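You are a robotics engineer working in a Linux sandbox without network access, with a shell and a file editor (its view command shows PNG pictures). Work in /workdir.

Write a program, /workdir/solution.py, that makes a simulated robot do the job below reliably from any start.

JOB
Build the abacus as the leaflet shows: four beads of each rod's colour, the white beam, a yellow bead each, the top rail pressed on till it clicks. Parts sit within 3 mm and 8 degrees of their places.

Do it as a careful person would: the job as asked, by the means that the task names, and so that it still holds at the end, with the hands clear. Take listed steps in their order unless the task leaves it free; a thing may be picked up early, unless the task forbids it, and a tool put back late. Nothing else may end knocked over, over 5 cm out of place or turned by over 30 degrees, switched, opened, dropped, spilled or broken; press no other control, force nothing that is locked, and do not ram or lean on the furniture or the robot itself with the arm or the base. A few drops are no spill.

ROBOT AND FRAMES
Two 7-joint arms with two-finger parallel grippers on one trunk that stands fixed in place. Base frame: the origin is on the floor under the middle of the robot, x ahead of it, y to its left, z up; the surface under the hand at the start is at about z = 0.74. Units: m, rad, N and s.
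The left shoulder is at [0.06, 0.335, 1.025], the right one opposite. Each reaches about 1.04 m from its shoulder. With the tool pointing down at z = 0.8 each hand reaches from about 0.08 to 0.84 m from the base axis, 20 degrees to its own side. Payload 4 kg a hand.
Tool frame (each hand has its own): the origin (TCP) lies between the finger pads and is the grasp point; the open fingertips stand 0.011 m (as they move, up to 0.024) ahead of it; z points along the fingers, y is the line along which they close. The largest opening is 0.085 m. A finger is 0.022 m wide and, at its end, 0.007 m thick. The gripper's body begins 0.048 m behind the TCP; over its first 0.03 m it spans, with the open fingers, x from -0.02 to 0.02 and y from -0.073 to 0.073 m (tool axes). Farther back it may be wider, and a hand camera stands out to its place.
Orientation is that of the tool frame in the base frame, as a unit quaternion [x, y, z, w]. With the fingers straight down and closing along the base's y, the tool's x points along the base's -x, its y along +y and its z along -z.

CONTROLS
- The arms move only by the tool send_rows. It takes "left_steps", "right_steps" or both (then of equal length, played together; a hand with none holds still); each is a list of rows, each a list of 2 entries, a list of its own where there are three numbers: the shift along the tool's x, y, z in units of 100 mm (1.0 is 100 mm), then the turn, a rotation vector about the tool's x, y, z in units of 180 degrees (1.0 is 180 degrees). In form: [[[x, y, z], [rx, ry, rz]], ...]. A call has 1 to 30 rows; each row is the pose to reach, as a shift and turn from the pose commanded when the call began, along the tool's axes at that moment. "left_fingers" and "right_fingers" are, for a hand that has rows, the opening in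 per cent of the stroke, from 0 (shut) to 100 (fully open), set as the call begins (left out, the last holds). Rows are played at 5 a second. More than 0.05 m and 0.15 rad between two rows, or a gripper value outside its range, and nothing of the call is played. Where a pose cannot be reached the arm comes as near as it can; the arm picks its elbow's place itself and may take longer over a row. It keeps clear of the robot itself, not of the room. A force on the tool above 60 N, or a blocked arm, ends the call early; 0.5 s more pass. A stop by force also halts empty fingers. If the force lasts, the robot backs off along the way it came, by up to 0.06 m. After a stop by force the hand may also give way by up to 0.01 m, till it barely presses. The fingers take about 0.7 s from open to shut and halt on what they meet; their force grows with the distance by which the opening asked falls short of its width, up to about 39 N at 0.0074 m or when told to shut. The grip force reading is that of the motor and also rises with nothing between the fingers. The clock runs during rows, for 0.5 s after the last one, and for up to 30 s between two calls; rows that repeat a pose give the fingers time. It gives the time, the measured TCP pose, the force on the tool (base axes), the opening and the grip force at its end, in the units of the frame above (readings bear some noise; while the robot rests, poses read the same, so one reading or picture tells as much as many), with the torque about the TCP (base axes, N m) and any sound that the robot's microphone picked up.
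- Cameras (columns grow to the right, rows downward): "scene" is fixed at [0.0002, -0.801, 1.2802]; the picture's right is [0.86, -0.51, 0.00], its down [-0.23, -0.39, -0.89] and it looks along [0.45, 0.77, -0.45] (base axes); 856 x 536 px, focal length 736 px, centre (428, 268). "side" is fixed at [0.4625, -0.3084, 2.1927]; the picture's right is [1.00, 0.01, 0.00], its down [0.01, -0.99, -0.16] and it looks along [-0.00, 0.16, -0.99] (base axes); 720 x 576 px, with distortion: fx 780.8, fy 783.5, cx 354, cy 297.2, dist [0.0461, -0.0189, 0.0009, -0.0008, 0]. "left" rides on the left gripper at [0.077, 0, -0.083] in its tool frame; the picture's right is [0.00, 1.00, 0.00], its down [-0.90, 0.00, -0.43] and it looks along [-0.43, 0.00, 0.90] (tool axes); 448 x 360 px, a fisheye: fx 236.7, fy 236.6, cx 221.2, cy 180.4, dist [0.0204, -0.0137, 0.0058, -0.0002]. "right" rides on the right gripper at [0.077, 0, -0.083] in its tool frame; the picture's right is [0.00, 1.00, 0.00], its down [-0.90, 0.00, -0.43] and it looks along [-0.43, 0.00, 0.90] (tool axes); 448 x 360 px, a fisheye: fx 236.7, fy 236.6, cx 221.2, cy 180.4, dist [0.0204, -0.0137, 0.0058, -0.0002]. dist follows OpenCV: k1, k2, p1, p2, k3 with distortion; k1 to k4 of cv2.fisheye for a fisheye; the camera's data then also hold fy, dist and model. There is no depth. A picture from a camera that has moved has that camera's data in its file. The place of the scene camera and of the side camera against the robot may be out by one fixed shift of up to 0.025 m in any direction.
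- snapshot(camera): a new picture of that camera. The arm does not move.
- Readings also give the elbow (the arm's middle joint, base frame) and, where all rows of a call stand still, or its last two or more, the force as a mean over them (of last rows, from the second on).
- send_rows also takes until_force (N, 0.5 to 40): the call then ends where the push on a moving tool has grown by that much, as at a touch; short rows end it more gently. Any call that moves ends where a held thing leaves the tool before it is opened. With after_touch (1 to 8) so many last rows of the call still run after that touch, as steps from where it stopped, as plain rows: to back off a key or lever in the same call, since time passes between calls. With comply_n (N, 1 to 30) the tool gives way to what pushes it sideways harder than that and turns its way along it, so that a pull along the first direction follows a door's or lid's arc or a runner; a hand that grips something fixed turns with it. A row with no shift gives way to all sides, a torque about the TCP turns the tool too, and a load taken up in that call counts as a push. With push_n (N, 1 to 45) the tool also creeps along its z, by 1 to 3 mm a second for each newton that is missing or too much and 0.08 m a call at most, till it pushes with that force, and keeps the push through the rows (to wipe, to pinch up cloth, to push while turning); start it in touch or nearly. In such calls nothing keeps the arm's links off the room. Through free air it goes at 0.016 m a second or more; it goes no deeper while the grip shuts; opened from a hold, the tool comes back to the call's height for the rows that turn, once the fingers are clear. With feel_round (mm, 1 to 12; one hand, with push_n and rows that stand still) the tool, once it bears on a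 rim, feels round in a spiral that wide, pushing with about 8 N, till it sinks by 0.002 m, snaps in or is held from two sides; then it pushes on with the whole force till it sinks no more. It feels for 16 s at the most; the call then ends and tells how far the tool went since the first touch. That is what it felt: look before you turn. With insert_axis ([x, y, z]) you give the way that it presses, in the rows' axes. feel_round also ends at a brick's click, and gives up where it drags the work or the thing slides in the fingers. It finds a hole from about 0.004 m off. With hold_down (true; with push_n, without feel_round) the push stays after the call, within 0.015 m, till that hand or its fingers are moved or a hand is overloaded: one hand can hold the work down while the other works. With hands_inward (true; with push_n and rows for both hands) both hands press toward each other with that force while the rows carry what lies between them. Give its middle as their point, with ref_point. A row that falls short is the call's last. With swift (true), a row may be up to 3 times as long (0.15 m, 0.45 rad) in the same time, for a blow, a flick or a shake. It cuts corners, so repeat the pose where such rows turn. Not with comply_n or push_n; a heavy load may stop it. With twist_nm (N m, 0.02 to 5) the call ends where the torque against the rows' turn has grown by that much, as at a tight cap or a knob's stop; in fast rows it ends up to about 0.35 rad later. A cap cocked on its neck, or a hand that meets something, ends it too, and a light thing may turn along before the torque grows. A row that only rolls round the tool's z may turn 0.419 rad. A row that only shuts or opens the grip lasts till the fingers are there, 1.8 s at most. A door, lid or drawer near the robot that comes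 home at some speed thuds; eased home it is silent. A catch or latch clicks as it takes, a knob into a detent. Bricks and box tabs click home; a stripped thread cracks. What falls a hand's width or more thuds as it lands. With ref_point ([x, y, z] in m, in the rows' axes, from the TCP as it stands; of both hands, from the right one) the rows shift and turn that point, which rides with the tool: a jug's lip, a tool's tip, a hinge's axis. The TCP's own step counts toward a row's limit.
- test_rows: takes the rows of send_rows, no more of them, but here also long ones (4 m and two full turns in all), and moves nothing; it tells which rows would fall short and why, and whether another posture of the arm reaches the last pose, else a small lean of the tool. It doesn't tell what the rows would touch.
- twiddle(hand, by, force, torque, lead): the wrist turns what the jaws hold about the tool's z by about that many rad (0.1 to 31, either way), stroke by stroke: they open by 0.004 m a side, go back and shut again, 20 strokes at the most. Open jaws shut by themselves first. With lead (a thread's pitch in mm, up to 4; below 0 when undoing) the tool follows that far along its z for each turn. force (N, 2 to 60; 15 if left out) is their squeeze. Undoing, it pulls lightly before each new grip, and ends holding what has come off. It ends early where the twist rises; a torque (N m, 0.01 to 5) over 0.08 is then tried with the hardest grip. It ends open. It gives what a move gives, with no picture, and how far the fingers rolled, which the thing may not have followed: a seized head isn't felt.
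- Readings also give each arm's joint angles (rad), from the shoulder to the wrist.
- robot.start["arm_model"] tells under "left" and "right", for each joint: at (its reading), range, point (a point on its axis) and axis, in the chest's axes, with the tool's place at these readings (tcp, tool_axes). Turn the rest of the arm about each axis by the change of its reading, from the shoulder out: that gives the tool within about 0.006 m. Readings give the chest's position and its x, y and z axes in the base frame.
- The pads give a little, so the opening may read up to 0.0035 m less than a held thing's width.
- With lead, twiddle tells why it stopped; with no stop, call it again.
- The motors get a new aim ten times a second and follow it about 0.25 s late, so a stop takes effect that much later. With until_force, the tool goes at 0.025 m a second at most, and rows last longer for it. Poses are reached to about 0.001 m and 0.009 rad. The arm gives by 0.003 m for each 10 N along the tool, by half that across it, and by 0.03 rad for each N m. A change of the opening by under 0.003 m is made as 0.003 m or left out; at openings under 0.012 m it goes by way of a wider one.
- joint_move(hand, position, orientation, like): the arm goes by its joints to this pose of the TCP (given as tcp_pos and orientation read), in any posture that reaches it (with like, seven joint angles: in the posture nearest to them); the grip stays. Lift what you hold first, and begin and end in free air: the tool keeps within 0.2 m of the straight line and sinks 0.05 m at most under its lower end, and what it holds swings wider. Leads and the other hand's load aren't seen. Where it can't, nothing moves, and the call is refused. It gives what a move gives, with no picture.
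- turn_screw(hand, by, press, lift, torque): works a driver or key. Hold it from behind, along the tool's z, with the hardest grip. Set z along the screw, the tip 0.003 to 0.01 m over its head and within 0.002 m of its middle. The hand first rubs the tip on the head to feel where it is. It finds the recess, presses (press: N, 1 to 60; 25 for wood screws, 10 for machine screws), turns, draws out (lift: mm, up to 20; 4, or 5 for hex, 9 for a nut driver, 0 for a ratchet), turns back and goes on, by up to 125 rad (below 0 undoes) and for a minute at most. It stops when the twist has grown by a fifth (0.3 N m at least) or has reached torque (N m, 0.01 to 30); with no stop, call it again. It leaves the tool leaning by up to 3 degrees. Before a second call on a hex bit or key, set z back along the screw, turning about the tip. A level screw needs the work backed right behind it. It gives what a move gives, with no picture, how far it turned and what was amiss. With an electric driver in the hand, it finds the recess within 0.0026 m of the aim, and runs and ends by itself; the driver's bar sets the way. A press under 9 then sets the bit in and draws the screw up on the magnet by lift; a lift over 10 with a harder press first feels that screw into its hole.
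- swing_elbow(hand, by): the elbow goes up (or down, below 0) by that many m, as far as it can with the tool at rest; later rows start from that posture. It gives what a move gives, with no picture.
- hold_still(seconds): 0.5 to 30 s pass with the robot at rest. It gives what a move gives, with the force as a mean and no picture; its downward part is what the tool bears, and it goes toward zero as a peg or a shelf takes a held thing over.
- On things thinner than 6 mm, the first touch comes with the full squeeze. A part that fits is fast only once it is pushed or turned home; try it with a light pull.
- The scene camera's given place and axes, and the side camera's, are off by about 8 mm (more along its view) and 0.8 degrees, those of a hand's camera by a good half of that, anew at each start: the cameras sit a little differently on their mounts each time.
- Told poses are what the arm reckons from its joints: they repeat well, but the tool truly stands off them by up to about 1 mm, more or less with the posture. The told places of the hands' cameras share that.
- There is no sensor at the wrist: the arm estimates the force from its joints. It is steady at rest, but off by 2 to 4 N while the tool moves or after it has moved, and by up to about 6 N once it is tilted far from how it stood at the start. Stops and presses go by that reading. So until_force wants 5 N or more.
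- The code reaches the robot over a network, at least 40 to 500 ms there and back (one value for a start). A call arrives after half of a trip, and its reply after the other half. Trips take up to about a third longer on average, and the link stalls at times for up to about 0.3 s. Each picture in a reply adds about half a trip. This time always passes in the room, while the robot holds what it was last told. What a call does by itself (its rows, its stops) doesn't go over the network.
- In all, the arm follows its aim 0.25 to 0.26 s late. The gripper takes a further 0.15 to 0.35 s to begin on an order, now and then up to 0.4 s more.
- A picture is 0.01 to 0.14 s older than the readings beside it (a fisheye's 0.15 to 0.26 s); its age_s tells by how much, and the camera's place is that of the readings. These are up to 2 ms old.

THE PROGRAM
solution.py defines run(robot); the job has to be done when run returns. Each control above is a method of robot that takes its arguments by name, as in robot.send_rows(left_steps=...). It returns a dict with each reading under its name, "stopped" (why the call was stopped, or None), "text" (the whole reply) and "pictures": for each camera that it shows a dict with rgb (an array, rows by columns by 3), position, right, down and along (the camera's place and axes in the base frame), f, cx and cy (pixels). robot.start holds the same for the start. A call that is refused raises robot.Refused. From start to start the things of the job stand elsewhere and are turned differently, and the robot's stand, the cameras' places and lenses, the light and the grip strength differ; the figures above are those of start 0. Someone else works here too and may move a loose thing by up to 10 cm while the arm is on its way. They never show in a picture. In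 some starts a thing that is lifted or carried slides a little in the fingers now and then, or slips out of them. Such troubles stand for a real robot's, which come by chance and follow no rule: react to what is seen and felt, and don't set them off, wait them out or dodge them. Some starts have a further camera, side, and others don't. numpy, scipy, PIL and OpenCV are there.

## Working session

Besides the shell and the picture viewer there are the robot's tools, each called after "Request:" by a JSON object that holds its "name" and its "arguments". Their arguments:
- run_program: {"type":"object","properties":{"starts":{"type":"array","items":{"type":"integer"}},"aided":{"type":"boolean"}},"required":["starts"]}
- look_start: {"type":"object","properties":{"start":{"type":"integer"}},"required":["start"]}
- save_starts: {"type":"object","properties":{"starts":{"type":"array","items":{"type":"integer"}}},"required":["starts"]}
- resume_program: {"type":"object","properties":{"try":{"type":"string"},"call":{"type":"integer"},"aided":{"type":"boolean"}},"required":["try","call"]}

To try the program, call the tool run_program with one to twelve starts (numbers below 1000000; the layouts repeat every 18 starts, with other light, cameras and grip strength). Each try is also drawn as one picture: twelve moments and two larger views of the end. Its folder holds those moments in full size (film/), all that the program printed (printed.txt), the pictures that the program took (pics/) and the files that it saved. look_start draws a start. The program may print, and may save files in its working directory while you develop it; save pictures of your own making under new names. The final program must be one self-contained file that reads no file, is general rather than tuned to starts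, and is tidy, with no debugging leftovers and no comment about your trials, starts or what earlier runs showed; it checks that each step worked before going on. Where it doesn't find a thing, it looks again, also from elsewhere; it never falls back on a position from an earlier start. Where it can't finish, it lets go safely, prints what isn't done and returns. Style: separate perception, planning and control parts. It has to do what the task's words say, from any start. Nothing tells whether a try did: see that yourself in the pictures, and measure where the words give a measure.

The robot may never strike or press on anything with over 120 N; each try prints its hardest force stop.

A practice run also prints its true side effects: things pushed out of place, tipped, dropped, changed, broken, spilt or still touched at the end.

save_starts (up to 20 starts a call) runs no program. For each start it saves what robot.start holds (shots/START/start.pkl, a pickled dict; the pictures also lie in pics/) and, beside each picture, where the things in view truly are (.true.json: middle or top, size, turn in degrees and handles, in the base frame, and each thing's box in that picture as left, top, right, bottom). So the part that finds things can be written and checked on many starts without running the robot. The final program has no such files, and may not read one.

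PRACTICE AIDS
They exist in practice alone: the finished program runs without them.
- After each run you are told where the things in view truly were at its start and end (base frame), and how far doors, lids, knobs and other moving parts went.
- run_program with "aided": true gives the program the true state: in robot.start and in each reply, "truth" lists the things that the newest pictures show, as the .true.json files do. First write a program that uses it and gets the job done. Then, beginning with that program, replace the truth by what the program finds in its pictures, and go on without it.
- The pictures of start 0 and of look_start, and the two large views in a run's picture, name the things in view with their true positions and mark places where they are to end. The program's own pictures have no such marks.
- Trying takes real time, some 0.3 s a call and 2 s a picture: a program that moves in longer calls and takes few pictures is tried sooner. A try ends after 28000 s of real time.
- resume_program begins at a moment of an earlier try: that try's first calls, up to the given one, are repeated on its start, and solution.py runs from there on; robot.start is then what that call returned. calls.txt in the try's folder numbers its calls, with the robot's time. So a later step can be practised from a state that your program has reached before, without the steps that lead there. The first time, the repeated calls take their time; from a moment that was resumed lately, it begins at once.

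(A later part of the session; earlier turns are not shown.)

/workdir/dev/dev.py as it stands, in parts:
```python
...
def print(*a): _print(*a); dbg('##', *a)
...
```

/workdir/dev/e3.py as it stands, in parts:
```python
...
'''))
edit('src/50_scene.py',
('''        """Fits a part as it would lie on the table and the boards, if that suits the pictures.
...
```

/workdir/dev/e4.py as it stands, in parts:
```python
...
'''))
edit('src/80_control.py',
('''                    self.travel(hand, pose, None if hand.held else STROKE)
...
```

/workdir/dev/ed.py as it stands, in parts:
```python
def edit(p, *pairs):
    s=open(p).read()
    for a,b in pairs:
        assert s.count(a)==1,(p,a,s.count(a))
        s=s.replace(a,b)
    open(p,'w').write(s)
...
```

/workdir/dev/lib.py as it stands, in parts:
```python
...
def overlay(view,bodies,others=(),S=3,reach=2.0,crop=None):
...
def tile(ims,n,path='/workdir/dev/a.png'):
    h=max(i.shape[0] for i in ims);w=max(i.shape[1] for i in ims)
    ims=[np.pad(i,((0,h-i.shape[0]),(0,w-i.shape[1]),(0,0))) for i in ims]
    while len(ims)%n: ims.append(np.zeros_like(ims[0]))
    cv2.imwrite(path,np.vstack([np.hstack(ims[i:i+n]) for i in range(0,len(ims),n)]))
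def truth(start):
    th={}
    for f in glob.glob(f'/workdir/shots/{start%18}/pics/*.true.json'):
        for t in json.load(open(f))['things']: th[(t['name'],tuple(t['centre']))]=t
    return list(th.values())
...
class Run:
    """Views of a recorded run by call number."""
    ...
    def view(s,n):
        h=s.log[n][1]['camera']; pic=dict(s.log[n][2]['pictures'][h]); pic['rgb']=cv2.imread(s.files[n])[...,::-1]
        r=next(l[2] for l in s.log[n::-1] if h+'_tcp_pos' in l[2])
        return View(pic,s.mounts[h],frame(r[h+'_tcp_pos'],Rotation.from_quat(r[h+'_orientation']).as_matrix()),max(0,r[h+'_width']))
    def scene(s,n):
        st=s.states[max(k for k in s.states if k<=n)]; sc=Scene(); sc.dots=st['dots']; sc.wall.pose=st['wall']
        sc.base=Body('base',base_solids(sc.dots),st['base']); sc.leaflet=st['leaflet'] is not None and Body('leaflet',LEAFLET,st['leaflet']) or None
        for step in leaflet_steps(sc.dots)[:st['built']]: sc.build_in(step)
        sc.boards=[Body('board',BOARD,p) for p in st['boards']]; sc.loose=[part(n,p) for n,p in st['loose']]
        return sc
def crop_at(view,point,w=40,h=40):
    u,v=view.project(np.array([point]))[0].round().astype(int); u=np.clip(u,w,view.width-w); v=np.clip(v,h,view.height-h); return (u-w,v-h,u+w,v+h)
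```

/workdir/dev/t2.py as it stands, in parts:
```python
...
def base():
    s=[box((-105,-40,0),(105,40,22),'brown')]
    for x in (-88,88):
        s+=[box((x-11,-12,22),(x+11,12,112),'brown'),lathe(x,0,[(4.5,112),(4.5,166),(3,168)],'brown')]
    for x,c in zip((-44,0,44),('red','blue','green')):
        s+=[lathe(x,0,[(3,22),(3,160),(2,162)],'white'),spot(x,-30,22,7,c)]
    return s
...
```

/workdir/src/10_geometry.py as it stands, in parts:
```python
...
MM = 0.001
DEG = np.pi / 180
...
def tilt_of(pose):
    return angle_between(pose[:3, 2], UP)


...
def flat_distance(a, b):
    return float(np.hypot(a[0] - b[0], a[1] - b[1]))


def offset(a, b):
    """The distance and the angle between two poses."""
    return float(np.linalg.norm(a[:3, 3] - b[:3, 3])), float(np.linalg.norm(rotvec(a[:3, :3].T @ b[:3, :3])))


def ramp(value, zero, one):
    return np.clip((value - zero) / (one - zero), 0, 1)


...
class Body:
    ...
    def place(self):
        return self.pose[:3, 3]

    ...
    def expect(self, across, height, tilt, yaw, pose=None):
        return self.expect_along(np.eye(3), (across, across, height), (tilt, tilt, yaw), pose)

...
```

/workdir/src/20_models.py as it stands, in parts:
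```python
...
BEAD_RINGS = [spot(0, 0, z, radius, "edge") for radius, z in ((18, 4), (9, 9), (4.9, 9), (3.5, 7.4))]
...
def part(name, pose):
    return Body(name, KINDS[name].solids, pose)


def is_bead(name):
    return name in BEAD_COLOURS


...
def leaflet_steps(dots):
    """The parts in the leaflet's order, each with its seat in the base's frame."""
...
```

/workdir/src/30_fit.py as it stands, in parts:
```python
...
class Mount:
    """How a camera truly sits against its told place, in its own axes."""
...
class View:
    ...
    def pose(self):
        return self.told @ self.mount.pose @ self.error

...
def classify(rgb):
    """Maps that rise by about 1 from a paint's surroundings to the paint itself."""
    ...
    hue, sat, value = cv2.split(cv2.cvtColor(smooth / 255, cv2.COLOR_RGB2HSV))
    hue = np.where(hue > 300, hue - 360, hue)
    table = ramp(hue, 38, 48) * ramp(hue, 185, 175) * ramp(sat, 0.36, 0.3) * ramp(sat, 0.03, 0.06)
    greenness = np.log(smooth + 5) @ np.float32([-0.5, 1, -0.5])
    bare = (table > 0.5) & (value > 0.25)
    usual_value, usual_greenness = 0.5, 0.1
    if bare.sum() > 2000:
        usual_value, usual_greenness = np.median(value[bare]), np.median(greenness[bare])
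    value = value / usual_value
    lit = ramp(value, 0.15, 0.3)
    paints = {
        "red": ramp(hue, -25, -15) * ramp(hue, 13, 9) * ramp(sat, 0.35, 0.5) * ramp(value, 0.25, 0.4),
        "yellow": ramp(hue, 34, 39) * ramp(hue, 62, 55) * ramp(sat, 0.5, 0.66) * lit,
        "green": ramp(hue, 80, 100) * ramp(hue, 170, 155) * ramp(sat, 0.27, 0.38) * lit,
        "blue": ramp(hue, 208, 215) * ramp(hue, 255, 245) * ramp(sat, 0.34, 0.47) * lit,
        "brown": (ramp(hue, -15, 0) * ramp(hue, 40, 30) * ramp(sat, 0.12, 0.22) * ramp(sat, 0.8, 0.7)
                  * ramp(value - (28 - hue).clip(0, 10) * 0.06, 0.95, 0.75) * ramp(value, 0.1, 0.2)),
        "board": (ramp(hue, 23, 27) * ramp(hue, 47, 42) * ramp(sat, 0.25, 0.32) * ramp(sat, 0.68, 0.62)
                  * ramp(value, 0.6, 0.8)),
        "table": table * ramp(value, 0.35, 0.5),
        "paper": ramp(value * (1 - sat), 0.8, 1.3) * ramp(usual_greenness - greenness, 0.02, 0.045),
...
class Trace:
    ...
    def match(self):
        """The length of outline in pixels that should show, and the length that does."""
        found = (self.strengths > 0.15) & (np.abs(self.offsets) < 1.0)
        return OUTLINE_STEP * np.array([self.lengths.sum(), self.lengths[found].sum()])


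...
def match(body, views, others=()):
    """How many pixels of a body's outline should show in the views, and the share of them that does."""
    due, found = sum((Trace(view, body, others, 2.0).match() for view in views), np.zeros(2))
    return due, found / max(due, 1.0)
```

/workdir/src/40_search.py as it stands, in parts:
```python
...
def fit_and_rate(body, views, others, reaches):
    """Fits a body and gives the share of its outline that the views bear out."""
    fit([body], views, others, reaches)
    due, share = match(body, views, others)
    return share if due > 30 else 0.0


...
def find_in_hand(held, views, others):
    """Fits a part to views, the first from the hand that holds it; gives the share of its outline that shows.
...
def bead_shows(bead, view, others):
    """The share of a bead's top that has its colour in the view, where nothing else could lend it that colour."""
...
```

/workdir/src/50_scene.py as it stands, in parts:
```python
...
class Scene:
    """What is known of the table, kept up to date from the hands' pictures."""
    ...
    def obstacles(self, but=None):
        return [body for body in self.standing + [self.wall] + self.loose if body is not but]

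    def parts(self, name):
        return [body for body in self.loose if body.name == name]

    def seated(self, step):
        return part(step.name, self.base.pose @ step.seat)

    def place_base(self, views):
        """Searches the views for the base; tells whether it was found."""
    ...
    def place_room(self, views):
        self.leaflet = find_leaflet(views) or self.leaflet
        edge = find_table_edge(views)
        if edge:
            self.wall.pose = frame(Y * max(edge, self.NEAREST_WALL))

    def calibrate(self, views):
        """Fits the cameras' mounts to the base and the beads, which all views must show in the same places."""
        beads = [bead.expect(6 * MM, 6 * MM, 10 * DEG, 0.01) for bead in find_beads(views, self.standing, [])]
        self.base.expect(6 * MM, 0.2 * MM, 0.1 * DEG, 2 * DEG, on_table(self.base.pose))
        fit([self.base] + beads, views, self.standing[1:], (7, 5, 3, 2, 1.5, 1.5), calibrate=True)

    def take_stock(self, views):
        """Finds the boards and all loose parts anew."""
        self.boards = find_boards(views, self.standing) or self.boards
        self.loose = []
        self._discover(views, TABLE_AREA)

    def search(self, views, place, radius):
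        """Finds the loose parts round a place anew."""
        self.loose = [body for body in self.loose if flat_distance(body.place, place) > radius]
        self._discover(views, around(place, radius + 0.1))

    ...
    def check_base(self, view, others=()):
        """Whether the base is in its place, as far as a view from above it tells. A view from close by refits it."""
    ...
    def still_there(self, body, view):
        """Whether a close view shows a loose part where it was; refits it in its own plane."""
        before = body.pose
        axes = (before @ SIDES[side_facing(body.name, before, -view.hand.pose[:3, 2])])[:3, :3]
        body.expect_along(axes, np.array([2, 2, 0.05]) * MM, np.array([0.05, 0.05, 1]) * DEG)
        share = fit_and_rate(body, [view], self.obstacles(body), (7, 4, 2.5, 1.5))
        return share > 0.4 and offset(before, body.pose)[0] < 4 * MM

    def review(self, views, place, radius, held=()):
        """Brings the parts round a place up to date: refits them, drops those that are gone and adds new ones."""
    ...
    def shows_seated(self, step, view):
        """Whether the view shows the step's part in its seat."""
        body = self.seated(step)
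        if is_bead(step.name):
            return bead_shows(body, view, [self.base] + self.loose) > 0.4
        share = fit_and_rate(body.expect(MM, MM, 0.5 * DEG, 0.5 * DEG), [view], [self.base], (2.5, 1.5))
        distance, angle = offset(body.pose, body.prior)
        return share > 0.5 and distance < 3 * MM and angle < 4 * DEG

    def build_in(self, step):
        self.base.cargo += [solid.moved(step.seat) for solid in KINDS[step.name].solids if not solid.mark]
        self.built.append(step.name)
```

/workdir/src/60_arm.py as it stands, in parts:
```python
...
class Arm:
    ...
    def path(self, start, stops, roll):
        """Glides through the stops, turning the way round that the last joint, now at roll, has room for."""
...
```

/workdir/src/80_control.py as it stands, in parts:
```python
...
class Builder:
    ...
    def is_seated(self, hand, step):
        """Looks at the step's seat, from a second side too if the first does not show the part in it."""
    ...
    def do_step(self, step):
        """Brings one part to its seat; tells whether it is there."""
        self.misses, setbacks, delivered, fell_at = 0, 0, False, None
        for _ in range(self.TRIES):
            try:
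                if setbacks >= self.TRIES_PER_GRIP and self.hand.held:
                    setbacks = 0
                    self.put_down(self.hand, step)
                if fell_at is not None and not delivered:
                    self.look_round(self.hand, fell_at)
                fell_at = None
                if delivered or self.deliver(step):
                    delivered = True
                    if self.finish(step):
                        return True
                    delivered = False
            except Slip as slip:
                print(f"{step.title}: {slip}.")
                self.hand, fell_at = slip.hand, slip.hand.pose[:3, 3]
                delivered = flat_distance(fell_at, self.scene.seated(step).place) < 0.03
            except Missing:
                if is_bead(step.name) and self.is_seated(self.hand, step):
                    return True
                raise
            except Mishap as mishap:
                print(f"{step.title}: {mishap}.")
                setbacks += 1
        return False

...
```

```bash
cd /workdir && cat > dev/t74.py <<'EOF'
import pickle,numpy as np,cv2
np.set_printoptions(precision=2,suppress=True,linewidth=200)
D=pickle.load(open('dev/seats.pkl','rb'))
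absent={('014_start7',336),('014_start7',338),('021_start30',178),('021_start30',180),('022_start42',232),('022_start42',234),('026_start56',184),('026_start56',186),('026_start65',425),('026_start65',427)}
for d in D:
    if d['kind']=='maybe': d['kind']='no' if (d['run'],d['n']) in absent else 'yes'
for c in ('red','blue','green','yellow'):
    for k in ('yes','no'):
        S=[d for d in D if d['colour']==c and d['kind']==k]
        q=[0,1,5,50,95,99,100]
        print(c,k,len(S),'match',np.percentile([d['match'][1] for d in S],q),'due',np.percentile([d['match'][0] for d in S],[0,5,50]).round(),'shows',np.percentile([d['shows'] for d in S],q),'pts',np.percentile([len(d['rgb']) for d in S],[0,5,50]))
print(sorted([(round(d['match'][1]+d['shows'],2),round(d['match'][1],2),round(d['shows'],2),d['run'],d['n'],d['title']) for d in D if d['kind']=='no'])[-6:])
print(sorted([(round(d['match'][1]+d['shows'],2),round(d['match'][1],2),round(d['shows'],2),d['run'],d['n'],d['title']) for d in D if d['kind']=='yes'])[:6])
import matplotlib
EOF
python dev/t74.py 2>&1 | sed 's/np.float64//g'
```

```text
red yes 239 match [0.23 0.35 0.5  0.82 0.99 1.   1.  ] due [121. 125. 139.] shows [0.   0.   0.67 0.98 1.   1.   1.  ] pts [24. 38. 69.]
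red no 177 match [0.   0.02 0.04 0.09 0.15 0.19 0.21] due [120. 124. 134.] shows [0.   0.   0.   0.   0.   0.03 0.09] pts [24. 38. 63.]
blue yes 233 match [0.32 0.39 0.55 0.88 1.   1.   1.  ] due [115. 125. 137.] shows [0.41 0.57 0.63 0.98 1.   1.   1.  ] pts [36. 39. 69.]
blue no 234 match [0.   0.   0.   0.07 0.18 0.24 0.26] due [107. 114. 133.] shows [0. 0. 0. 0. 0. 0. 0.] pts [36. 39. 69.]
green yes 232 match [0.02 0.45 0.57 0.89 1.   1.   1.  ] due [101. 123. 137.] shows [0.   0.57 0.73 1.   1.   1.   1.  ] pts [26. 39. 67.]
green no 238 match [0.   0.   0.   0.07 0.18 0.23 0.25] due [100. 111. 134.] shows [0. 0. 0. 0. 0. 0. 0.] pts [23.   38.85 69.5 ]
yellow yes 181 match [0.01 0.01 0.38 0.86 0.97 0.98 0.99] due [207. 211. 220.] shows [0.   0.   0.38 0.87 1.   1.   1.  ] pts [316. 316. 321.]
yellow no 120 match [0.   0.   0.   0.02 0.09 0.13 0.16] due [109. 129. 179.] shows [0.   0.   0.   0.   0.   0.   0.04] pts [179.  212.9 319. ]
[((0.24), (0.24), 0.0, '020_start18', 219, 'green bead 3'), ((0.24), (0.24), 0.0, '022_start35', 143, 'blue bead 3'), ((0.24), (0.24), 0.0, '025_start44', 140, 'blue bead 3'), ((0.25), (0.25), 0.0, '022_start40', 225, 'green bead 3'), ((0.25), (0.25), 0.0, '026_start54', 141, 'blue bead 3'), ((0.26), (0.26), 0.0, '014_start6', 147, 'blue bead 3')]
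[((0.01), (0.01), 0.0, '018_start13', 60, 'yellow bead on the red rod'), ((0.01), (0.01), 0.0, '019_start7', 115, 'yellow bead on the green rod'), ((0.02), (0.02), 0.0, '019_start7', 33, 'green bead 4'), ((0.03), (0.03), 0.0, '018_start13', 75, 'yellow bead on the blue rod'), ((0.08), (0.03), 0.06, '019_start7', 99, 'yellow bead on the blue rod'), ((0.08), (0.08), 0.0, '018_start13', 91, 'yellow bead on the green rod')]
Traceback (most recent call last):
  File "/workdir/dev/t74.py", line 14, in <module>
    import matplotlib
ModuleNotFoundError: No module named 'matplotlib'
```

```bash
cd /workdir && cat > dev/t74.py <<'EOF'
import pickle,numpy as np,cv2
np.set_printoptions(precision=2,suppress=True,linewidth=200)
D=[d for d in pickle.load(open('dev/seats.pkl','rb')) if d['run'][:3] not in ('012','013','018','019')]
absent={('014_start7',336),('014_start7',338),('021_start30',178),('021_start30',180),('022_start42',232),('022_start42',234),('026_start56',184),('026_start56',186),('026_start65',425),('026_start65',427)}
for d in D:
    if d['kind']=='maybe': d['kind']='no' if (d['run'],d['n']) in absent else 'yes'
if __name__=='__main__':
  ims=[]
  for c in ('red','blue','green','yellow'):
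    im=np.zeros((300,360,3))
    for k,ch in (('yes',1),('no',2)):
        S=[d for d in D if d['colour']==c and d['kind']==k]
        q=[0,1,5,50,95,99,100]
        print(c,k,len(S),'match',np.percentile([d['match'][1] for d in S],q),'shows',np.percentile([d['shows'] for d in S],q))
        hsv=cv2.cvtColor(np.concatenate([d['rgb'] for d in S]).astype('float32')[None]/255,cv2.COLOR_RGB2HSV)[0]
        h0={'red':0,'blue':225,'green':125,'yellow':50}[c]; span=45 if c!='green' else 90
        H=np.histogram2d(1-hsv[:,1],(hsv[:,0]-h0+180)%360-180,bins=(100,120),range=((0,1),(-span,span)))[0]
        im[...,ch]=cv2.resize(np.log1p(H)/np.log1p(H.max()),(360,300),interpolation=cv2.INTER_NEAREST)**.6*255
    for s in range(1,10): cv2.line(im,(0,s*30),(360,s*30),(90,40,40))
    for h in range(-span//10*10,span,10): x=int(180+h*180/span); cv2.line(im,(x,0),(x,300),(90,40,40)); cv2.putText(im,str(h0+h),(x-8,10+10*(h//10%2)),0,.3,(255,255,255))
    ims.append(im)
  cv2.imwrite('dev/a.png',cv2.resize(np.vstack([np.hstack(ims[:2]),np.hstack(ims[2:])]),None,fx=1.5,fy=1.5))
  print(sorted([(round(d['match'][1]+d['shows'],2),round(d['match'][1],2),round(d['shows'],2),d['run'],d['n'],d['title']) for d in D if d['kind']=='yes'])[:6])
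EOF
python dev/t74.py 2>&1 | sed 's/np.float64//g'
```

```text
[ WARN:0@0.178] global loadsave.cpp:1063 imwrite_ Unsupported depth image for selected encoder is fallbacked to CV_8U.
red yes 239 match [0.23 0.35 0.5  0.82 0.99 1.   1.  ] shows [0.   0.   0.67 0.98 1.   1.   1.  ]
red no 177 match [0.   0.02 0.04 0.09 0.15 0.19 0.21] shows [0.   0.   0.   0.   0.   0.03 0.09]
blue yes 233 match [0.32 0.39 0.55 0.88 1.   1.   1.  ] shows [0.41 0.57 0.63 0.98 1.   1.   1.  ]
blue no 234 match [0.   0.   0.   0.07 0.18 0.24 0.26] shows [0. 0. 0. 0. 0. 0. 0.]
green yes 231 match [0.41 0.45 0.59 0.89 1.   1.   1.  ] shows [0.44 0.6  0.74 1.   1.   1.   1.  ]
green no 238 match [0.   0.   0.   0.07 0.18 0.23 0.25] shows [0. 0. 0. 0. 0. 0. 0.]
yellow yes 175 match [0.34 0.36 0.5  0.87 0.97 0.98 0.99] shows [0.25 0.34 0.48 0.87 1.   1.   1.  ]
yellow no 116 match [0.   0.   0.   0.02 0.08 0.13 0.16] shows [0. 0. 0. 0. 0. 0. 0.]
[((0.74), (0.74), 0.0, '026_start63', 76, 'red bead 2'), ((0.85), (0.85), 0.0, '021_start27', 78, 'red bead 2'), ((0.86), (0.6), 0.26, '026_start65', 304, 'yellow bead on the blue rod'), ((0.87), (0.38), 0.49, '022_start37', 283, 'yellow bead on the blue rod'), ((0.89), (0.89), 0.0, '014_start9', 76, 'red bead 2'), ((0.89), (0.89), 0.0, '016_start9', 76, 'red bead 2')]
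```

View /workdir/dev/a.png

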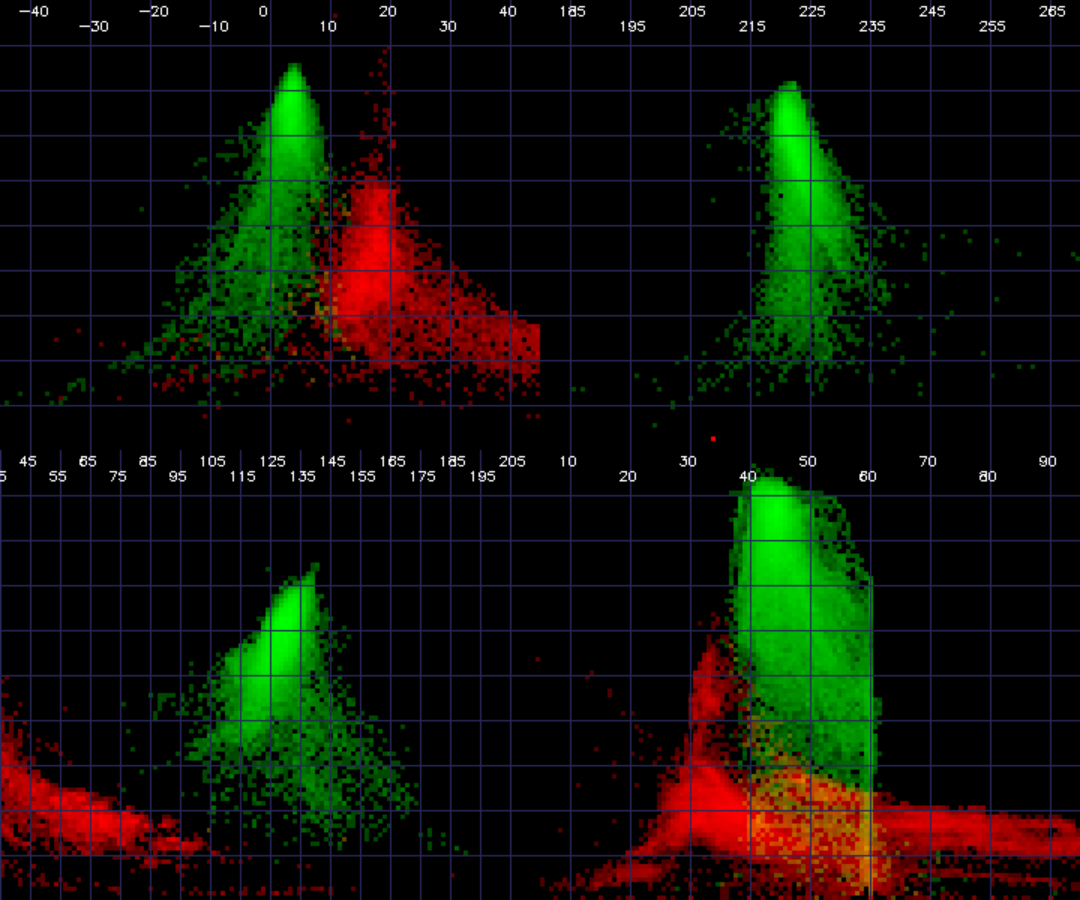

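```bash
cd /workdir && cat > dev/t75.py <<'EOF'
"""Lower tails of the picture checks in the logs."""
import glob,re,sys,numpy as np,collections
T=collections.defaultdict(list)
for f in sorted(glob.glob('/workdir/runs/'+sys.argv[1]+'*/debug.txt')):
    run=f.split('/')[-2]; n=0; name=''
    for l in open(f):
        m=re.match(r'\[(\d+)\]',l)
        if m: n=int(m.group(1))
        m=re.search(r'choose_grip.* open \S+ (\w+)',l)
        if m: name=m.group(1)
        m=re.search(r'(still_there|check_base|shows_seated (?=\S+ (?:white|top))).*\[ *([\d.]+) +([\d.]+) *\]$',l.strip())
        if m and (m.group(1)!='check_base' or float(m.group(2))>=300): T[m.group(1)+('' if m.group(1)=='check_base' else ' '+name)].append((float(m.group(3)),run[4:],n))
        m=re.search(r'find_in_hand \S+ ([\d.]+)',l)
        if m: T['in_hand '+name].append((float(m.group(1)),run[4:],n))
for k in sorted(T):
    v=sorted(T[k]); print(k,len(v),np.percentile([x[0] for x in v],[2,10,50]).round(2),' '.join(f'{a}@{b[5:]}:{c}' for a,b,c in v[:7]))
EOF
python dev/t75.py '02[01256]'
```

```text
check_base 1775 [0.53 0.77 0.9 ] 0.12@18:176 0.22@37:207 0.26@55:190 0.27@24:85 0.29@18:127 0.31@24:83 0.32@26:50
in_hand beam 40 [0.85 0.92 0.96] 0.84@65:264 0.85@38:245 0.9@29:248 0.9@39:255 0.92@31:237 0.92@56:267 0.93@21:245
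in_hand blue 162 [0.76 0.8  0.87] 0.71@40:187 0.75@19:166 0.76@28:150 0.76@60:122 0.77@18:150 0.77@60:137 0.78@30:161
in_hand green 160 [0.74 0.79 0.86] 0.68@26:229 0.72@26:255 0.73@35:217 0.74@35:201 0.75@36:230 0.77@18:229 0.77@31:206
in_hand rail 46 [0.69 0.75 0.82] 0.57@24:377 0.7@55:312 0.73@33:381 0.74@34:337 0.75@24:375 0.75@60:314 0.75@60:328
in_hand red 166 [0.66 0.72 0.84] 0.63@56:103 0.65@39:90 0.65@40:89 0.66@60:107 0.67@61:74 0.67@61:92 0.68@21:88
in_hand yellow 121 [0.75 0.79 0.89] 0.69@33:363 0.74@37:299 0.75@24:297 0.75@25:303 0.75@29:281 0.76@59:275 0.77@42:363
shows_seated  beam 49 [0.47 0.48 0.93] 0.45@56:273 0.47@22:250 0.48@20:250 0.48@21:251 0.48@32:248 0.48@35:253 0.48@39:261
shows_seated  rail 39 [0.5  0.65 0.84] 0.42@31:311 0.52@34:348 0.56@33:392 0.62@24:402 0.66@51:321 0.69@19:325 0.69@37:327
still_there beam 40 [0.94 0.95 0.98] 0.93@39:251 0.94@28:239 0.94@29:244 0.94@65:260 0.95@26:266 0.95@31:233 0.95@54:242
still_there blue 163 [0.71 0.78 0.88] 0.01@65:165 0.68@26:130 0.7@26:145 0.71@62:114 0.72@18:131 0.73@19:162 0.73@56:115
still_there green 164 [0.74 0.84 0.9 ] 0.01@18:194 0.51@26:225 0.63@62:208 0.73@42:292 0.77@25:236 0.77@28:223 0.77@44:210
still_there rail 45 [0.55 0.62 0.8 ] 0.5@24:370 0.56@26:332 0.59@28:302 0.59@38:310 0.62@56:328 0.63@60:324 0.64@42:375
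still_there red 163 [0.63 0.75 0.85] 0.0@30:53 0.04@36:69 0.56@39:86 0.63@60:103 0.64@34:114 0.65@25:90 0.65@26:69
still_there yellow 122 [0.7  0.79 0.9 ] 0.05@34:301 0.62@60:293 0.7@59:271 0.71@61:271 0.72@26:300 0.73@39:302 0.74@27:256
```

```bash
cd /workdir && cat > dev/t76.py <<'EOF'
"""The seat check of the bars on recorded inspections, and on the pictures before them."""
exec(open('/workdir/dev/lib.py').read())
rows=[]
for d in sorted(glob.glob('/workdir/runs/02[01256]*')):
    name=os.path.basename(d)
    if not os.path.exists(d+'/states.pkl'): continue
    r=Run(name); last=None; calls=[]
    for l in r.text.split('\n'):
        m=re.match(r'\[(\d+)\] snap',l)
        if m: last=int(m.group(1))
        m=re.search(r'shows_seated \S+ (.*) (True|False) ',l)
        if m: calls.append((last,m.group(1),m.group(2)=='True'))
    for n,title,said in calls:
        sc=r.scene(n); steps=leaflet_steps(sc.dots); k=len(sc.built); kind='yes'
        if k in (11,15) and said: sc.build_in(steps[k]); k+=1; kind='no'
        elif k not in (12,16): continue
        v=r.view(n); body=sc.seated(steps[k])
        share = fit_and_rate(body.expect(MM, MM, 0.5 * DEG, 0.5 * DEG), [v], [sc.base], (2.5, 1.5))
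        dist, ang = offset(body.pose, body.prior)
        rows.append((steps[k].name,kind,round(share,2),round(dist/MM,1),round(ang/DEG,1),name,n,said,sc.shows_seated(steps[k],v)))
pickle.dump(rows,open('/workdir/dev/bars.pkl','wb'))
for nm in ('beam','rail'):
    for kind in ('yes','no'):
        S=sorted(x[2:] for x in rows if x[:2]==(nm,kind)); print(nm,kind,len(S),'passed',sum(x[-1] for x in S),'max dist/angle',max(x[1] for x in S),max(x[2] for x in S))
        print('   ',' '.join(f'{x[0]}/{x[1]}/{x[2]}@{x[3][9:]}:{x[4]}' for x in (S[:14] if kind=='yes' else S[-5:])))
EOF
python dev/t76.py
```

```text
beam yes 49 passed 45 max dist/angle 2.6 0.4
    0.47/0.3/0.1@22:250 0.48/0.2/0.0@61:262 0.48/0.4/0.1@54:252 0.48/0.5/0.0@20:250 0.5/0.7/0.1@21:251 0.51/0.2/0.2@58:270 0.51/0.3/0.1@26:276 0.51/0.7/0.1@32:248 0.52/0.6/0.3@35:253 0.53/0.3/0.2@40:273 0.53/0.8/0.1@39:261 0.54/1.1/0.1@56:273 0.55/0.8/0.1@60:254 0.62/0.2/0.2@41:248
beam no 40 passed 0 max dist/angle 1.5 0.3
    0.19/1.3/0.1@21:235 0.2/0.2/0.1@37:236 0.2/0.8/0.1@39:245 0.2/1.4/0.1@63:231 0.23/1.2/0.1@19:234
rail yes 39 passed 39 max dist/angle 2.1 0.7
    0.74/1.4/0.2@31:311 0.75/1.4/0.6@58:341 0.8/0.9/0.5@35:323 0.81/1.8/0.1@22:320 0.84/0.4/0.5@25:328 0.84/1.3/0.5@19:325 0.84/1.4/0.3@62:318 0.84/2.1/0.4@55:322 0.85/1.0/0.6@51:321 0.85/1.1/0.2@24:402 0.85/1.2/0.1@39:333 0.85/1.2/0.1@61:333 0.85/1.3/0.1@44:320 0.85/1.3/0.5@59:335
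rail no 39 passed 0 max dist/angle 0.7 0.2
    0.13/0.1/0.1@54:301 0.13/0.4/0.0@51:297 0.14/0.1/0.2@27:298 0.16/0.2/0.1@64:302 0.21/0.3/0.1@31:290
```

```bash
cd /workdir && cat > dev/t77.py <<'EOF'
exec(open('/workdir/dev/lib.py').read())
rows=pickle.load(open('/workdir/dev/bars.pkl','rb'))
print(sorted([(x[3],x[0],x[2],x[5][9:],x[6]) for x in rows if x[1]=='yes'])[-8:])
ims=[]
far=max((x for x in rows if x[1]=='yes'),key=lambda x:x[3])
for name,n in (('020_start22',250),('026_start61',262),(far[5],far[6])):
    r=Run(name); v=r.view(n); sc=r.scene(n); b=sc.seated(leaflet_steps(sc.dots)[len(sc.built)])
    fit_and_rate(b.expect(MM, MM, 0.5 * DEG, 0.5 * DEG), [v], [sc.base], (2.5, 1.5)); print(((b.place-b.prior[:3,3])/MM))
    ims.append(overlay(v,[b],[sc.base],2,crop=crop_at(v,b.place,150,70)))
tile(ims,2)
EOF
python dev/t77.py | sed 's/np.float64//g'
```

```text
[(1.6, 'rail', (0.92), '27', 320), (1.7, 'rail', (0.93), '18', 339), (1.8, 'rail', (0.81), '22', 320), (1.8, 'rail', (0.87), '29', 324), (1.9, 'rail', (0.87), '33', 392), (1.9, 'rail', (0.87), '34', 348), (2.1, 'rail', (0.84), '55', 322), (2.6, 'beam', (0.99), '55', 253)]
[-0.27  0.14  0.06]
[-0.1   0.19  0.1 ]
[ 2.43 -0.89  0.43]
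```

View /workdir/dev/a.png

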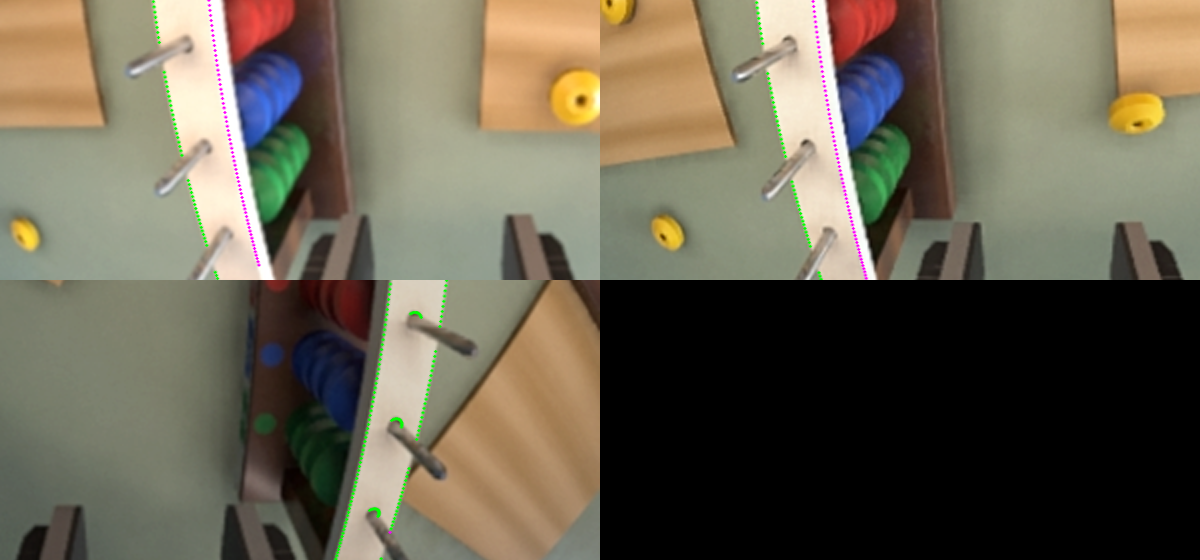

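```bash
cd /workdir && python - <<'EOF'
import sys; sys.path.insert(0,'dev'); from ed import *
edit('src/30_fit.py',
('''    value = value / usual_value
''','''    bleached = ramp(value, 0.85, 0.95) * (hue - 40).clip(0, 20)
    value = value / usual_value
'''),
('''"yellow": ramp(hue, 34, 39) * ramp(hue, 62, 55) * ramp(sat, 0.5, 0.66) * lit,''',
 '''"yellow": ramp(hue, 34, 39) * ramp(hue - bleached / 3, 62, 55) * ramp(sat + bleached / 70, 0.5, 0.66) * lit,'''))
edit('src/50_scene.py',
('''        body = self.seated(step)
        if is_bead(step.name):
            return bead_shows(body, view, [self.base] + self.loose) > 0.4
        share = fit_and_rate(body.expect(MM, MM, 0.5 * DEG, 0.5 * DEG), [view], [self.base], (2.5, 1.5))
        distance, angle = offset(body.pose, body.prior)
        return share > 0.5 and distance < 3 * MM and angle < 4 * DEG
''','''        body, others = self.seated(step), [self.base] + self.loose
        if is_bead(step.name):
            return bead_shows(body, view, others) + match(body, [view], others)[1] > 0.55
        share = fit_and_rate(body.expect(0.5 * MM, MM, 0.5 * DEG, 0.5 * DEG), [view], others, (2.5, 1.5))
        distance, angle = offset(body.pose, body.prior)
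        return share > 0.36 and distance < 3 * MM and angle < 4 * DEG
'''))
edit('src/80_control.py',
('if fell_at is not None and not delivered:','if fell_at is not None:'),
('if is_bead(step.name) and self.is_seated(self.hand, step):','if step.name != "rail" and self.is_seated(self.hand, step):'))
EOF
cat > dev/t78.py <<'EOF'
"""Exposure and cast of the hand cameras by start."""
exec(open('/workdir/dev/lib.py').read())
rows=[]
for d in sorted(glob.glob('/workdir/runs/0[12]*')):
    if not os.path.exists(d+'/states.pkl') or d.split('/')[-1][:3] in('012','013','018','019','023','024'): continue
    r=Run(os.path.basename(d))
    for cam in ('left','right'):
        med=[];sharp=[];noise=[]
        for n in [n for n in r.snaps[:20] if r.log[n][1]['camera']==cam][::2]:
            im=cv2.imread(r.files[n])[...,::-1].astype('float32'); t=classify(im)['table'].counts>128
            med.append(np.median(im[t],0)); g=im[...,1]; noise.append(np.median(np.abs(g-cv2.GaussianBlur(g,(0,0),1.5))[t]))
        m=np.mean(med,0); rows.append((m[1],m[0]/m[1],m[2]/m[1],np.mean(noise),d.split('start')[1]+cam[0]))
for i,nm in enumerate(('table G','R/G','B/G','noise')):
    s=sorted(rows,key=lambda x:x[i]); print(nm,[f'{x[i]:.2f}@{x[4]}' for x in s[:5]],'med',round(s[len(s)//2][i],2),[f'{x[i]:.2f}@{x[4]}' for x in s[-7:]])
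EOF
python dev/t78.py
```

```text
table G ['103.00@41l', '104.80@35l', '114.40@21l', '114.80@6l', '114.80@26r'] med 138.8 ['168.80@32r', '172.80@58r', '178.40@9r', '178.60@9r', '181.60@54r', '182.80@33r', '185.20@65r']
R/G ['0.89@60r', '0.89@5l', '0.89@9r', '0.89@41l', '0.89@9r'] med 0.95 ['1.01@17l', '1.01@17l', '1.01@56r', '1.01@4l', '1.01@23l', '1.02@24l', '1.05@15r']
B/G ['0.78@17l', '0.78@17l', '0.80@34l', '0.80@23l', '0.80@34r'] med 0.85 ['0.89@33l', '0.89@59l', '0.91@9r', '0.91@9r', '0.93@22l', '0.95@9l', '0.95@9l']
noise ['0.49@56l', '0.50@22r', '0.50@36l', '0.51@14l', '0.52@21r'] med 0.85 ['1.59@10l', '1.60@19r', '1.61@51l', '1.65@1r', '1.66@7r', '1.67@54l', '1.70@7r']
```

```bash
cd /workdir && cat > dev/t79.py <<'EOF'
"""t79.py RUN gainR,gainG,gainB[,blur,noise] ...: the picture checks of a recorded run on altered pictures."""
exec(open('/workdir/dev/lib.py').read())
import collections
_read=cv2.imread; ALTER=[None]
def _altered(f):
    im=_read(f)
    if ALTER[0] is None: return im
    g=ALTER[0]; im=im*np.array(g[2::-1])
    if len(g)>3:
        if g[3]: im=cv2.GaussianBlur(im,(0,0),g[3])
        im=im+np.random.default_rng(0).normal(0,g[4],im.shape)
    return im.clip(0,255).round().astype('uint8')
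cv2.imread=_altered
r=Run(sys.argv[1]); start=int(sys.argv[1].split('start')[1]); jobs=[]; n=0; target=None
for l in r.text.split('\n'):
    m=re.match(r'\[(\d+)\] snap',l)
    if m: n=int(m.group(1))
    m=re.match(r'    (still_there|check_base|shows_seated|find_in_hand|review) \S+ (.*)',l)
    if m and 'False' not in l and not (m.group(1)=='review' and '[' not in l): jobs.append((m.group(1),n,m.group(2)))
def work(job):
    kind,n,rest=job; v=r.view(n); sc=r.scene(n); cam=r.log[n][1]['camera']
    nums=lambda: np.array(re.search(r'\[([^]]*)\]',rest).group(1).split(),float)*MM
    if kind=='still_there':
        b=min(sc.loose,key=lambda b:np.linalg.norm(b.place-nums())); ok=sc.still_there(b,v); return kind+' '+b.name,ok,match(b,[v],sc.obstacles(b))[1],b.place
    if kind=='review':
        name=rest.split()[1]; p=nums(); sc.review([v],p,0.1); near=[b for b in sc.parts(name) if np.linalg.norm(b.place-p)<0.006]
        extra=len(sc.loose)-int(rest.split()[0][2:])
        return kind+' '+name,bool(near) and extra<=0,match(near[0],[v],sc.obstacles(near[0]))[1] if near else 0,near[0].place if near else p
    name,hold=r.states[n]['holds'][cam]
    held=[part(name,v.hand.pose@hold)] if name else []
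    if kind=='find_in_hand':
        if not held: return None
        b=held[0]
        if is_bead(name): b.solids=b.bulk+BEAD_RINGS
        s=find_in_hand(b,[v],sc.standing); return kind+' '+name,s>0.5,s,b.place
    step=leaflet_steps(sc.dots)[len(sc.built)]
    if kind=='check_base':
        if flat_distance(v.hand.place,sc.base.place)>0.15 or v.hand.place[2]<0.93: return None
        o=held or [sc.seated(step)]; ok=sc.check_base(v,o); return kind,ok,match(sc.base,[v],o)[1],sc.base.place
    b=sc.seated(step); ok=sc.shows_seated(step,v)
    return kind+' '+step.name,ok,(bead_shows(b,v,[sc.base]+sc.loose) if is_bead(step.name) else 0)+match(b,[v],[sc.base])[1],b.place
def survey():
    keep=r.mounts; r.mounts={'left':Mount(),'right':Mount()}; views=[r.view(n) for n in r.snaps[:12]]; sc=Scene()
    if not sc.place_base(views): r.mounts=keep; return 'NO BASE'
    sc.place_room(views); views+=[r.view(n) for n in r.snaps[12:20]]; sc.calibrate(views); sc.place_room(views); sc.take_stock(views)
    errs=[min([np.linalg.norm(b.place-x['centre']) for b in sc.parts(x['name'].split()[0])] or [1]) for x in truth(start) if 'bead' in x['name']]
    dm=max(offset(keep[h].pose,r.mounts[h].pose)[0] for h in keep); r.mounts=keep
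    return f"loose {len(sc.loose)} worst {max(errs)/MM:.1f} bars {[b.name for b in sc.loose if not is_bead(b.name)]} boards {len(sc.boards)} leaflet {bool(sc.leaflet)} wall {sc.wall.place[1]:.3f} mounts {dm/MM:.1f}"
ref=[work(j) for j in jobs]
def report(tag,res):
    T=collections.defaultdict(list)
    for j,a,b in zip(jobs,ref,res):
        if a: T[a[0]].append((b[2],np.linalg.norm(a[3]-b[3])/MM,b[1],j[1]))
    print(sys.argv[1],tag,'FAILS',[(k,x[3],round(float(x[0]),2)) for k,v in T.items() for x in v if not x[2]])
    low=sorted((round(float(min(x[0] for x in v)),2),k) for k,v in T.items())[:4]; far=sorted((round(float(max(x[1] for x in v)),1),k) for k,v in T.items())[-3:]
    print('    low',low,'far',far,flush=True)
report('as is',ref)
for a in sys.argv[2:]:
    ALTER[0]=[float(x) for x in a.split(',')]; report(a,[work(j) for j in jobs]); print('    ',survey(),flush=True)
EOF
(timeout 1500 python dev/t79.py 026_start65 1.12,1.12,1.12 1.14,1.08,1.0 > dev/o1.txt 2>&1 &); timeout 575 python dev/t79.py 025_start41 0.85,0.85,0.85 0.83,0.9,0.97 > dev/o2.txt 2>&1; sleep 2; cat dev/o1.txt dev/o2.txt
```

```text
026_start65 as is FAILS []
    low [(0.72, 'find_in_hand yellow'), (0.77, 'check_base'), (0.78, 'still_there red'), (0.79, 'still_there yellow')] far [(0.0, 'still_there green'), (0.0, 'still_there red'), (0.0, 'still_there yellow')]
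026_start65 1.12,1.12,1.12 FAILS [('review green', 193, 1.0)]
    low [(0.68, 'shows_seated beam'), (0.7, 'find_in_hand yellow'), (0.77, 'check_base'), (0.78, 'find_in_hand red')] far [(0.5, 'find_in_hand blue'), (0.7, 'find_in_hand yellow'), (1.0, 'find_in_hand red')]
     loose 17 worst 2.2 bars ['beam', 'rail'] boards 2 leaflet True wall 0.670 mounts 0.0
026_start65 1.14,1.08,1.0 FAILS []
    low [(0.69, 'find_in_hand red'), (0.7, 'find_in_hand yellow'), (0.75, 'still_there yellow'), (0.77, 'still_there red')] far [(0.5, 'review yellow'), (1.0, 'review red'), (1.2, 'find_in_hand red')]
025_start41 as is FAILS []
    low [(0.62, 'shows_seated beam'), (0.75, 'still_there red'), (0.77, 'still_there yellow'), (0.81, 'find_in_hand blue')] far [(0.0, 'still_there rail'), (0.0, 'still_there red'), (0.0, 'still_there yellow')]
025_start41 0.85,0.85,0.85 FAILS []
    low [(0.62, 'shows_seated beam'), (0.7, 'still_there red'), (0.75, 'still_there yellow'), (0.77, 'still_there blue')] far [(0.3, 'find_in_hand blue'), (0.3, 'find_in_hand red'), (0.6, 'find_in_hand green')]
     loose 17 worst 1.9 bars ['beam', 'rail'] boards 2 leaflet True wall 0.565 mounts 0.0
025_start41 0.83,0.9,0.97 FAILS []
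    low [(0.62, 'shows_seated beam'), (0.69, 'still_there red'), (0.73, 'find_in_hand yellow'), (0.77, 'still_there yellow')] far [(0.4, 'find_in_hand blue'), (0.4, 'find_in_hand green'), (0.5, 'find_in_hand red')]
     loose 17 worst 1.7 bars ['beam', 'rail'] boards 2 leaflet True wall 0.550 mounts 0.0
```

```bash
cd /workdir && cat > dev/t80.py <<'EOF'
exec(open('/workdir/dev/lib.py').read())
_read=cv2.imread; G=[1.0]
cv2.imread=lambda f:(_read(f)*G[0]).clip(0,255).round().astype('uint8')
r=Run('026_start65'); ims=[]
print([l for l in r.text.split('[193] snap')[1].split('\n')[:4]])
for g in (1.0,1.12):
    G[0]=g; v=r.view(193); sc=r.scene(193); old=list(sc.loose)
    p=np.array(re.search(r'review.*?\[([^]]*)\]',r.text.split('[193] snap')[1]).group(1).split(),float)*MM
    sc.review([v],p,0.1); new=[b for b in sc.loose if b not in old]
    print(g,len(old),len(sc.loose),[(b.name,b.place,tilt_of(b.pose)/DEG,match(b,[v],sc.standing)) for b in new])
    ims+=[overlay(v,new,[sc.base],1),cv2.cvtColor(v.paints['yellow'].counts,cv2.COLOR_GRAY2BGR)]
tile(ims,2)
EOF
python dev/t80.py | cut -c1-400
```

```text
[' right', '    check_base 0.1s True [626.4  42.2 740. ] yaw -16.7 tilt 0.0 [372.94   0.74]', '    holes_show 0.0s 1 0.06', '    holes_show 0.0s -1 0.20']
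1.0 9 9 []
1.12 9 10 [('yellow', array([ 0.79, -0.11,  0.75]), 79.02075009193008, (np.float64(128.3113518999763), np.float64(0.3567207273701525)))]
```

View /workdir/dev/a.png

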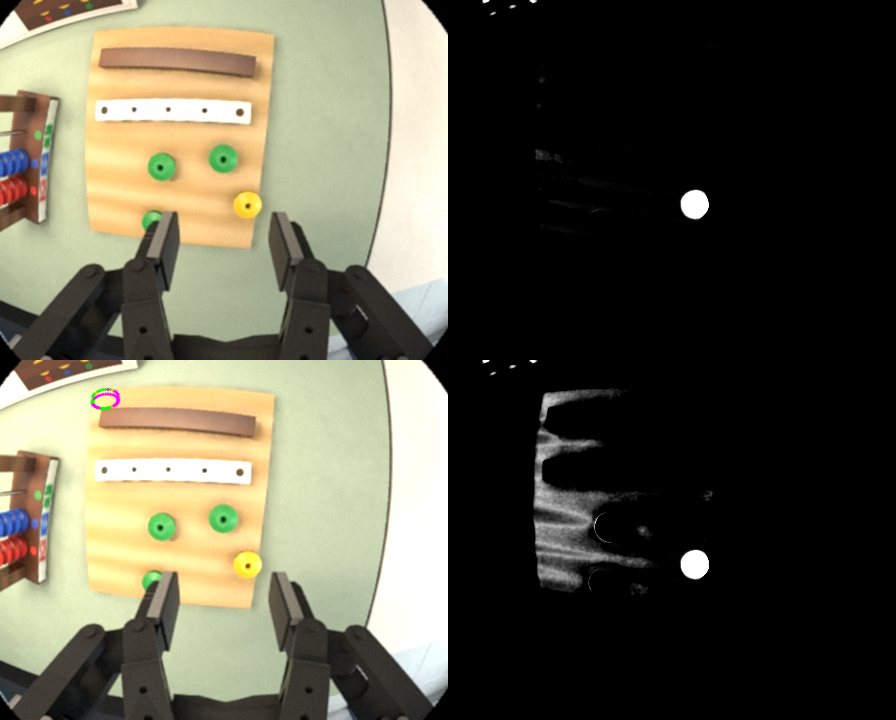

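```bash
cd /workdir && sed -i 's|sat + bleached / 70|sat + bleached / 100|' src/30_fit.py && cat > dev/stress.sh <<'EOF'
#!/bin/sh
cd /workdir
( python dev/t79.py 026_start65 1.12,1.12,1.12 1.15,1.1,1.0; python dev/t79.py 026_start54 1.12,1.12,1.12 1,1,1,0.8,3;  python dev/t79.py 020_start24 1.06,1,0.92 1.15,1.1,1.02; python dev/t79.py 020_start22 0.94,1,1.08 ) > dev/o1.txt 2>&1 &
( python dev/t79.py 020_start33 1.12,1.12,1.12 1.08,1.12,1.2; python dev/t79.py 020_start23 1.05,1,0.93 0.8,0.75,0.7; python dev/t79.py 026_start60 0.94,1,1.0 0.94,1,1.08;  python dev/t79.py 021_start26 0.85,0.85,0.85,0.7,3 ) > dev/o2.txt 2>&1
wait; cat dev/o1.txt dev/o2.txt
EOF
sh dev/stress.sh | cut -c1-250
```

```text
Still running in the background as job /tmp/bash_jobs.1000/89f9a7769c4a (pid 31791).
```

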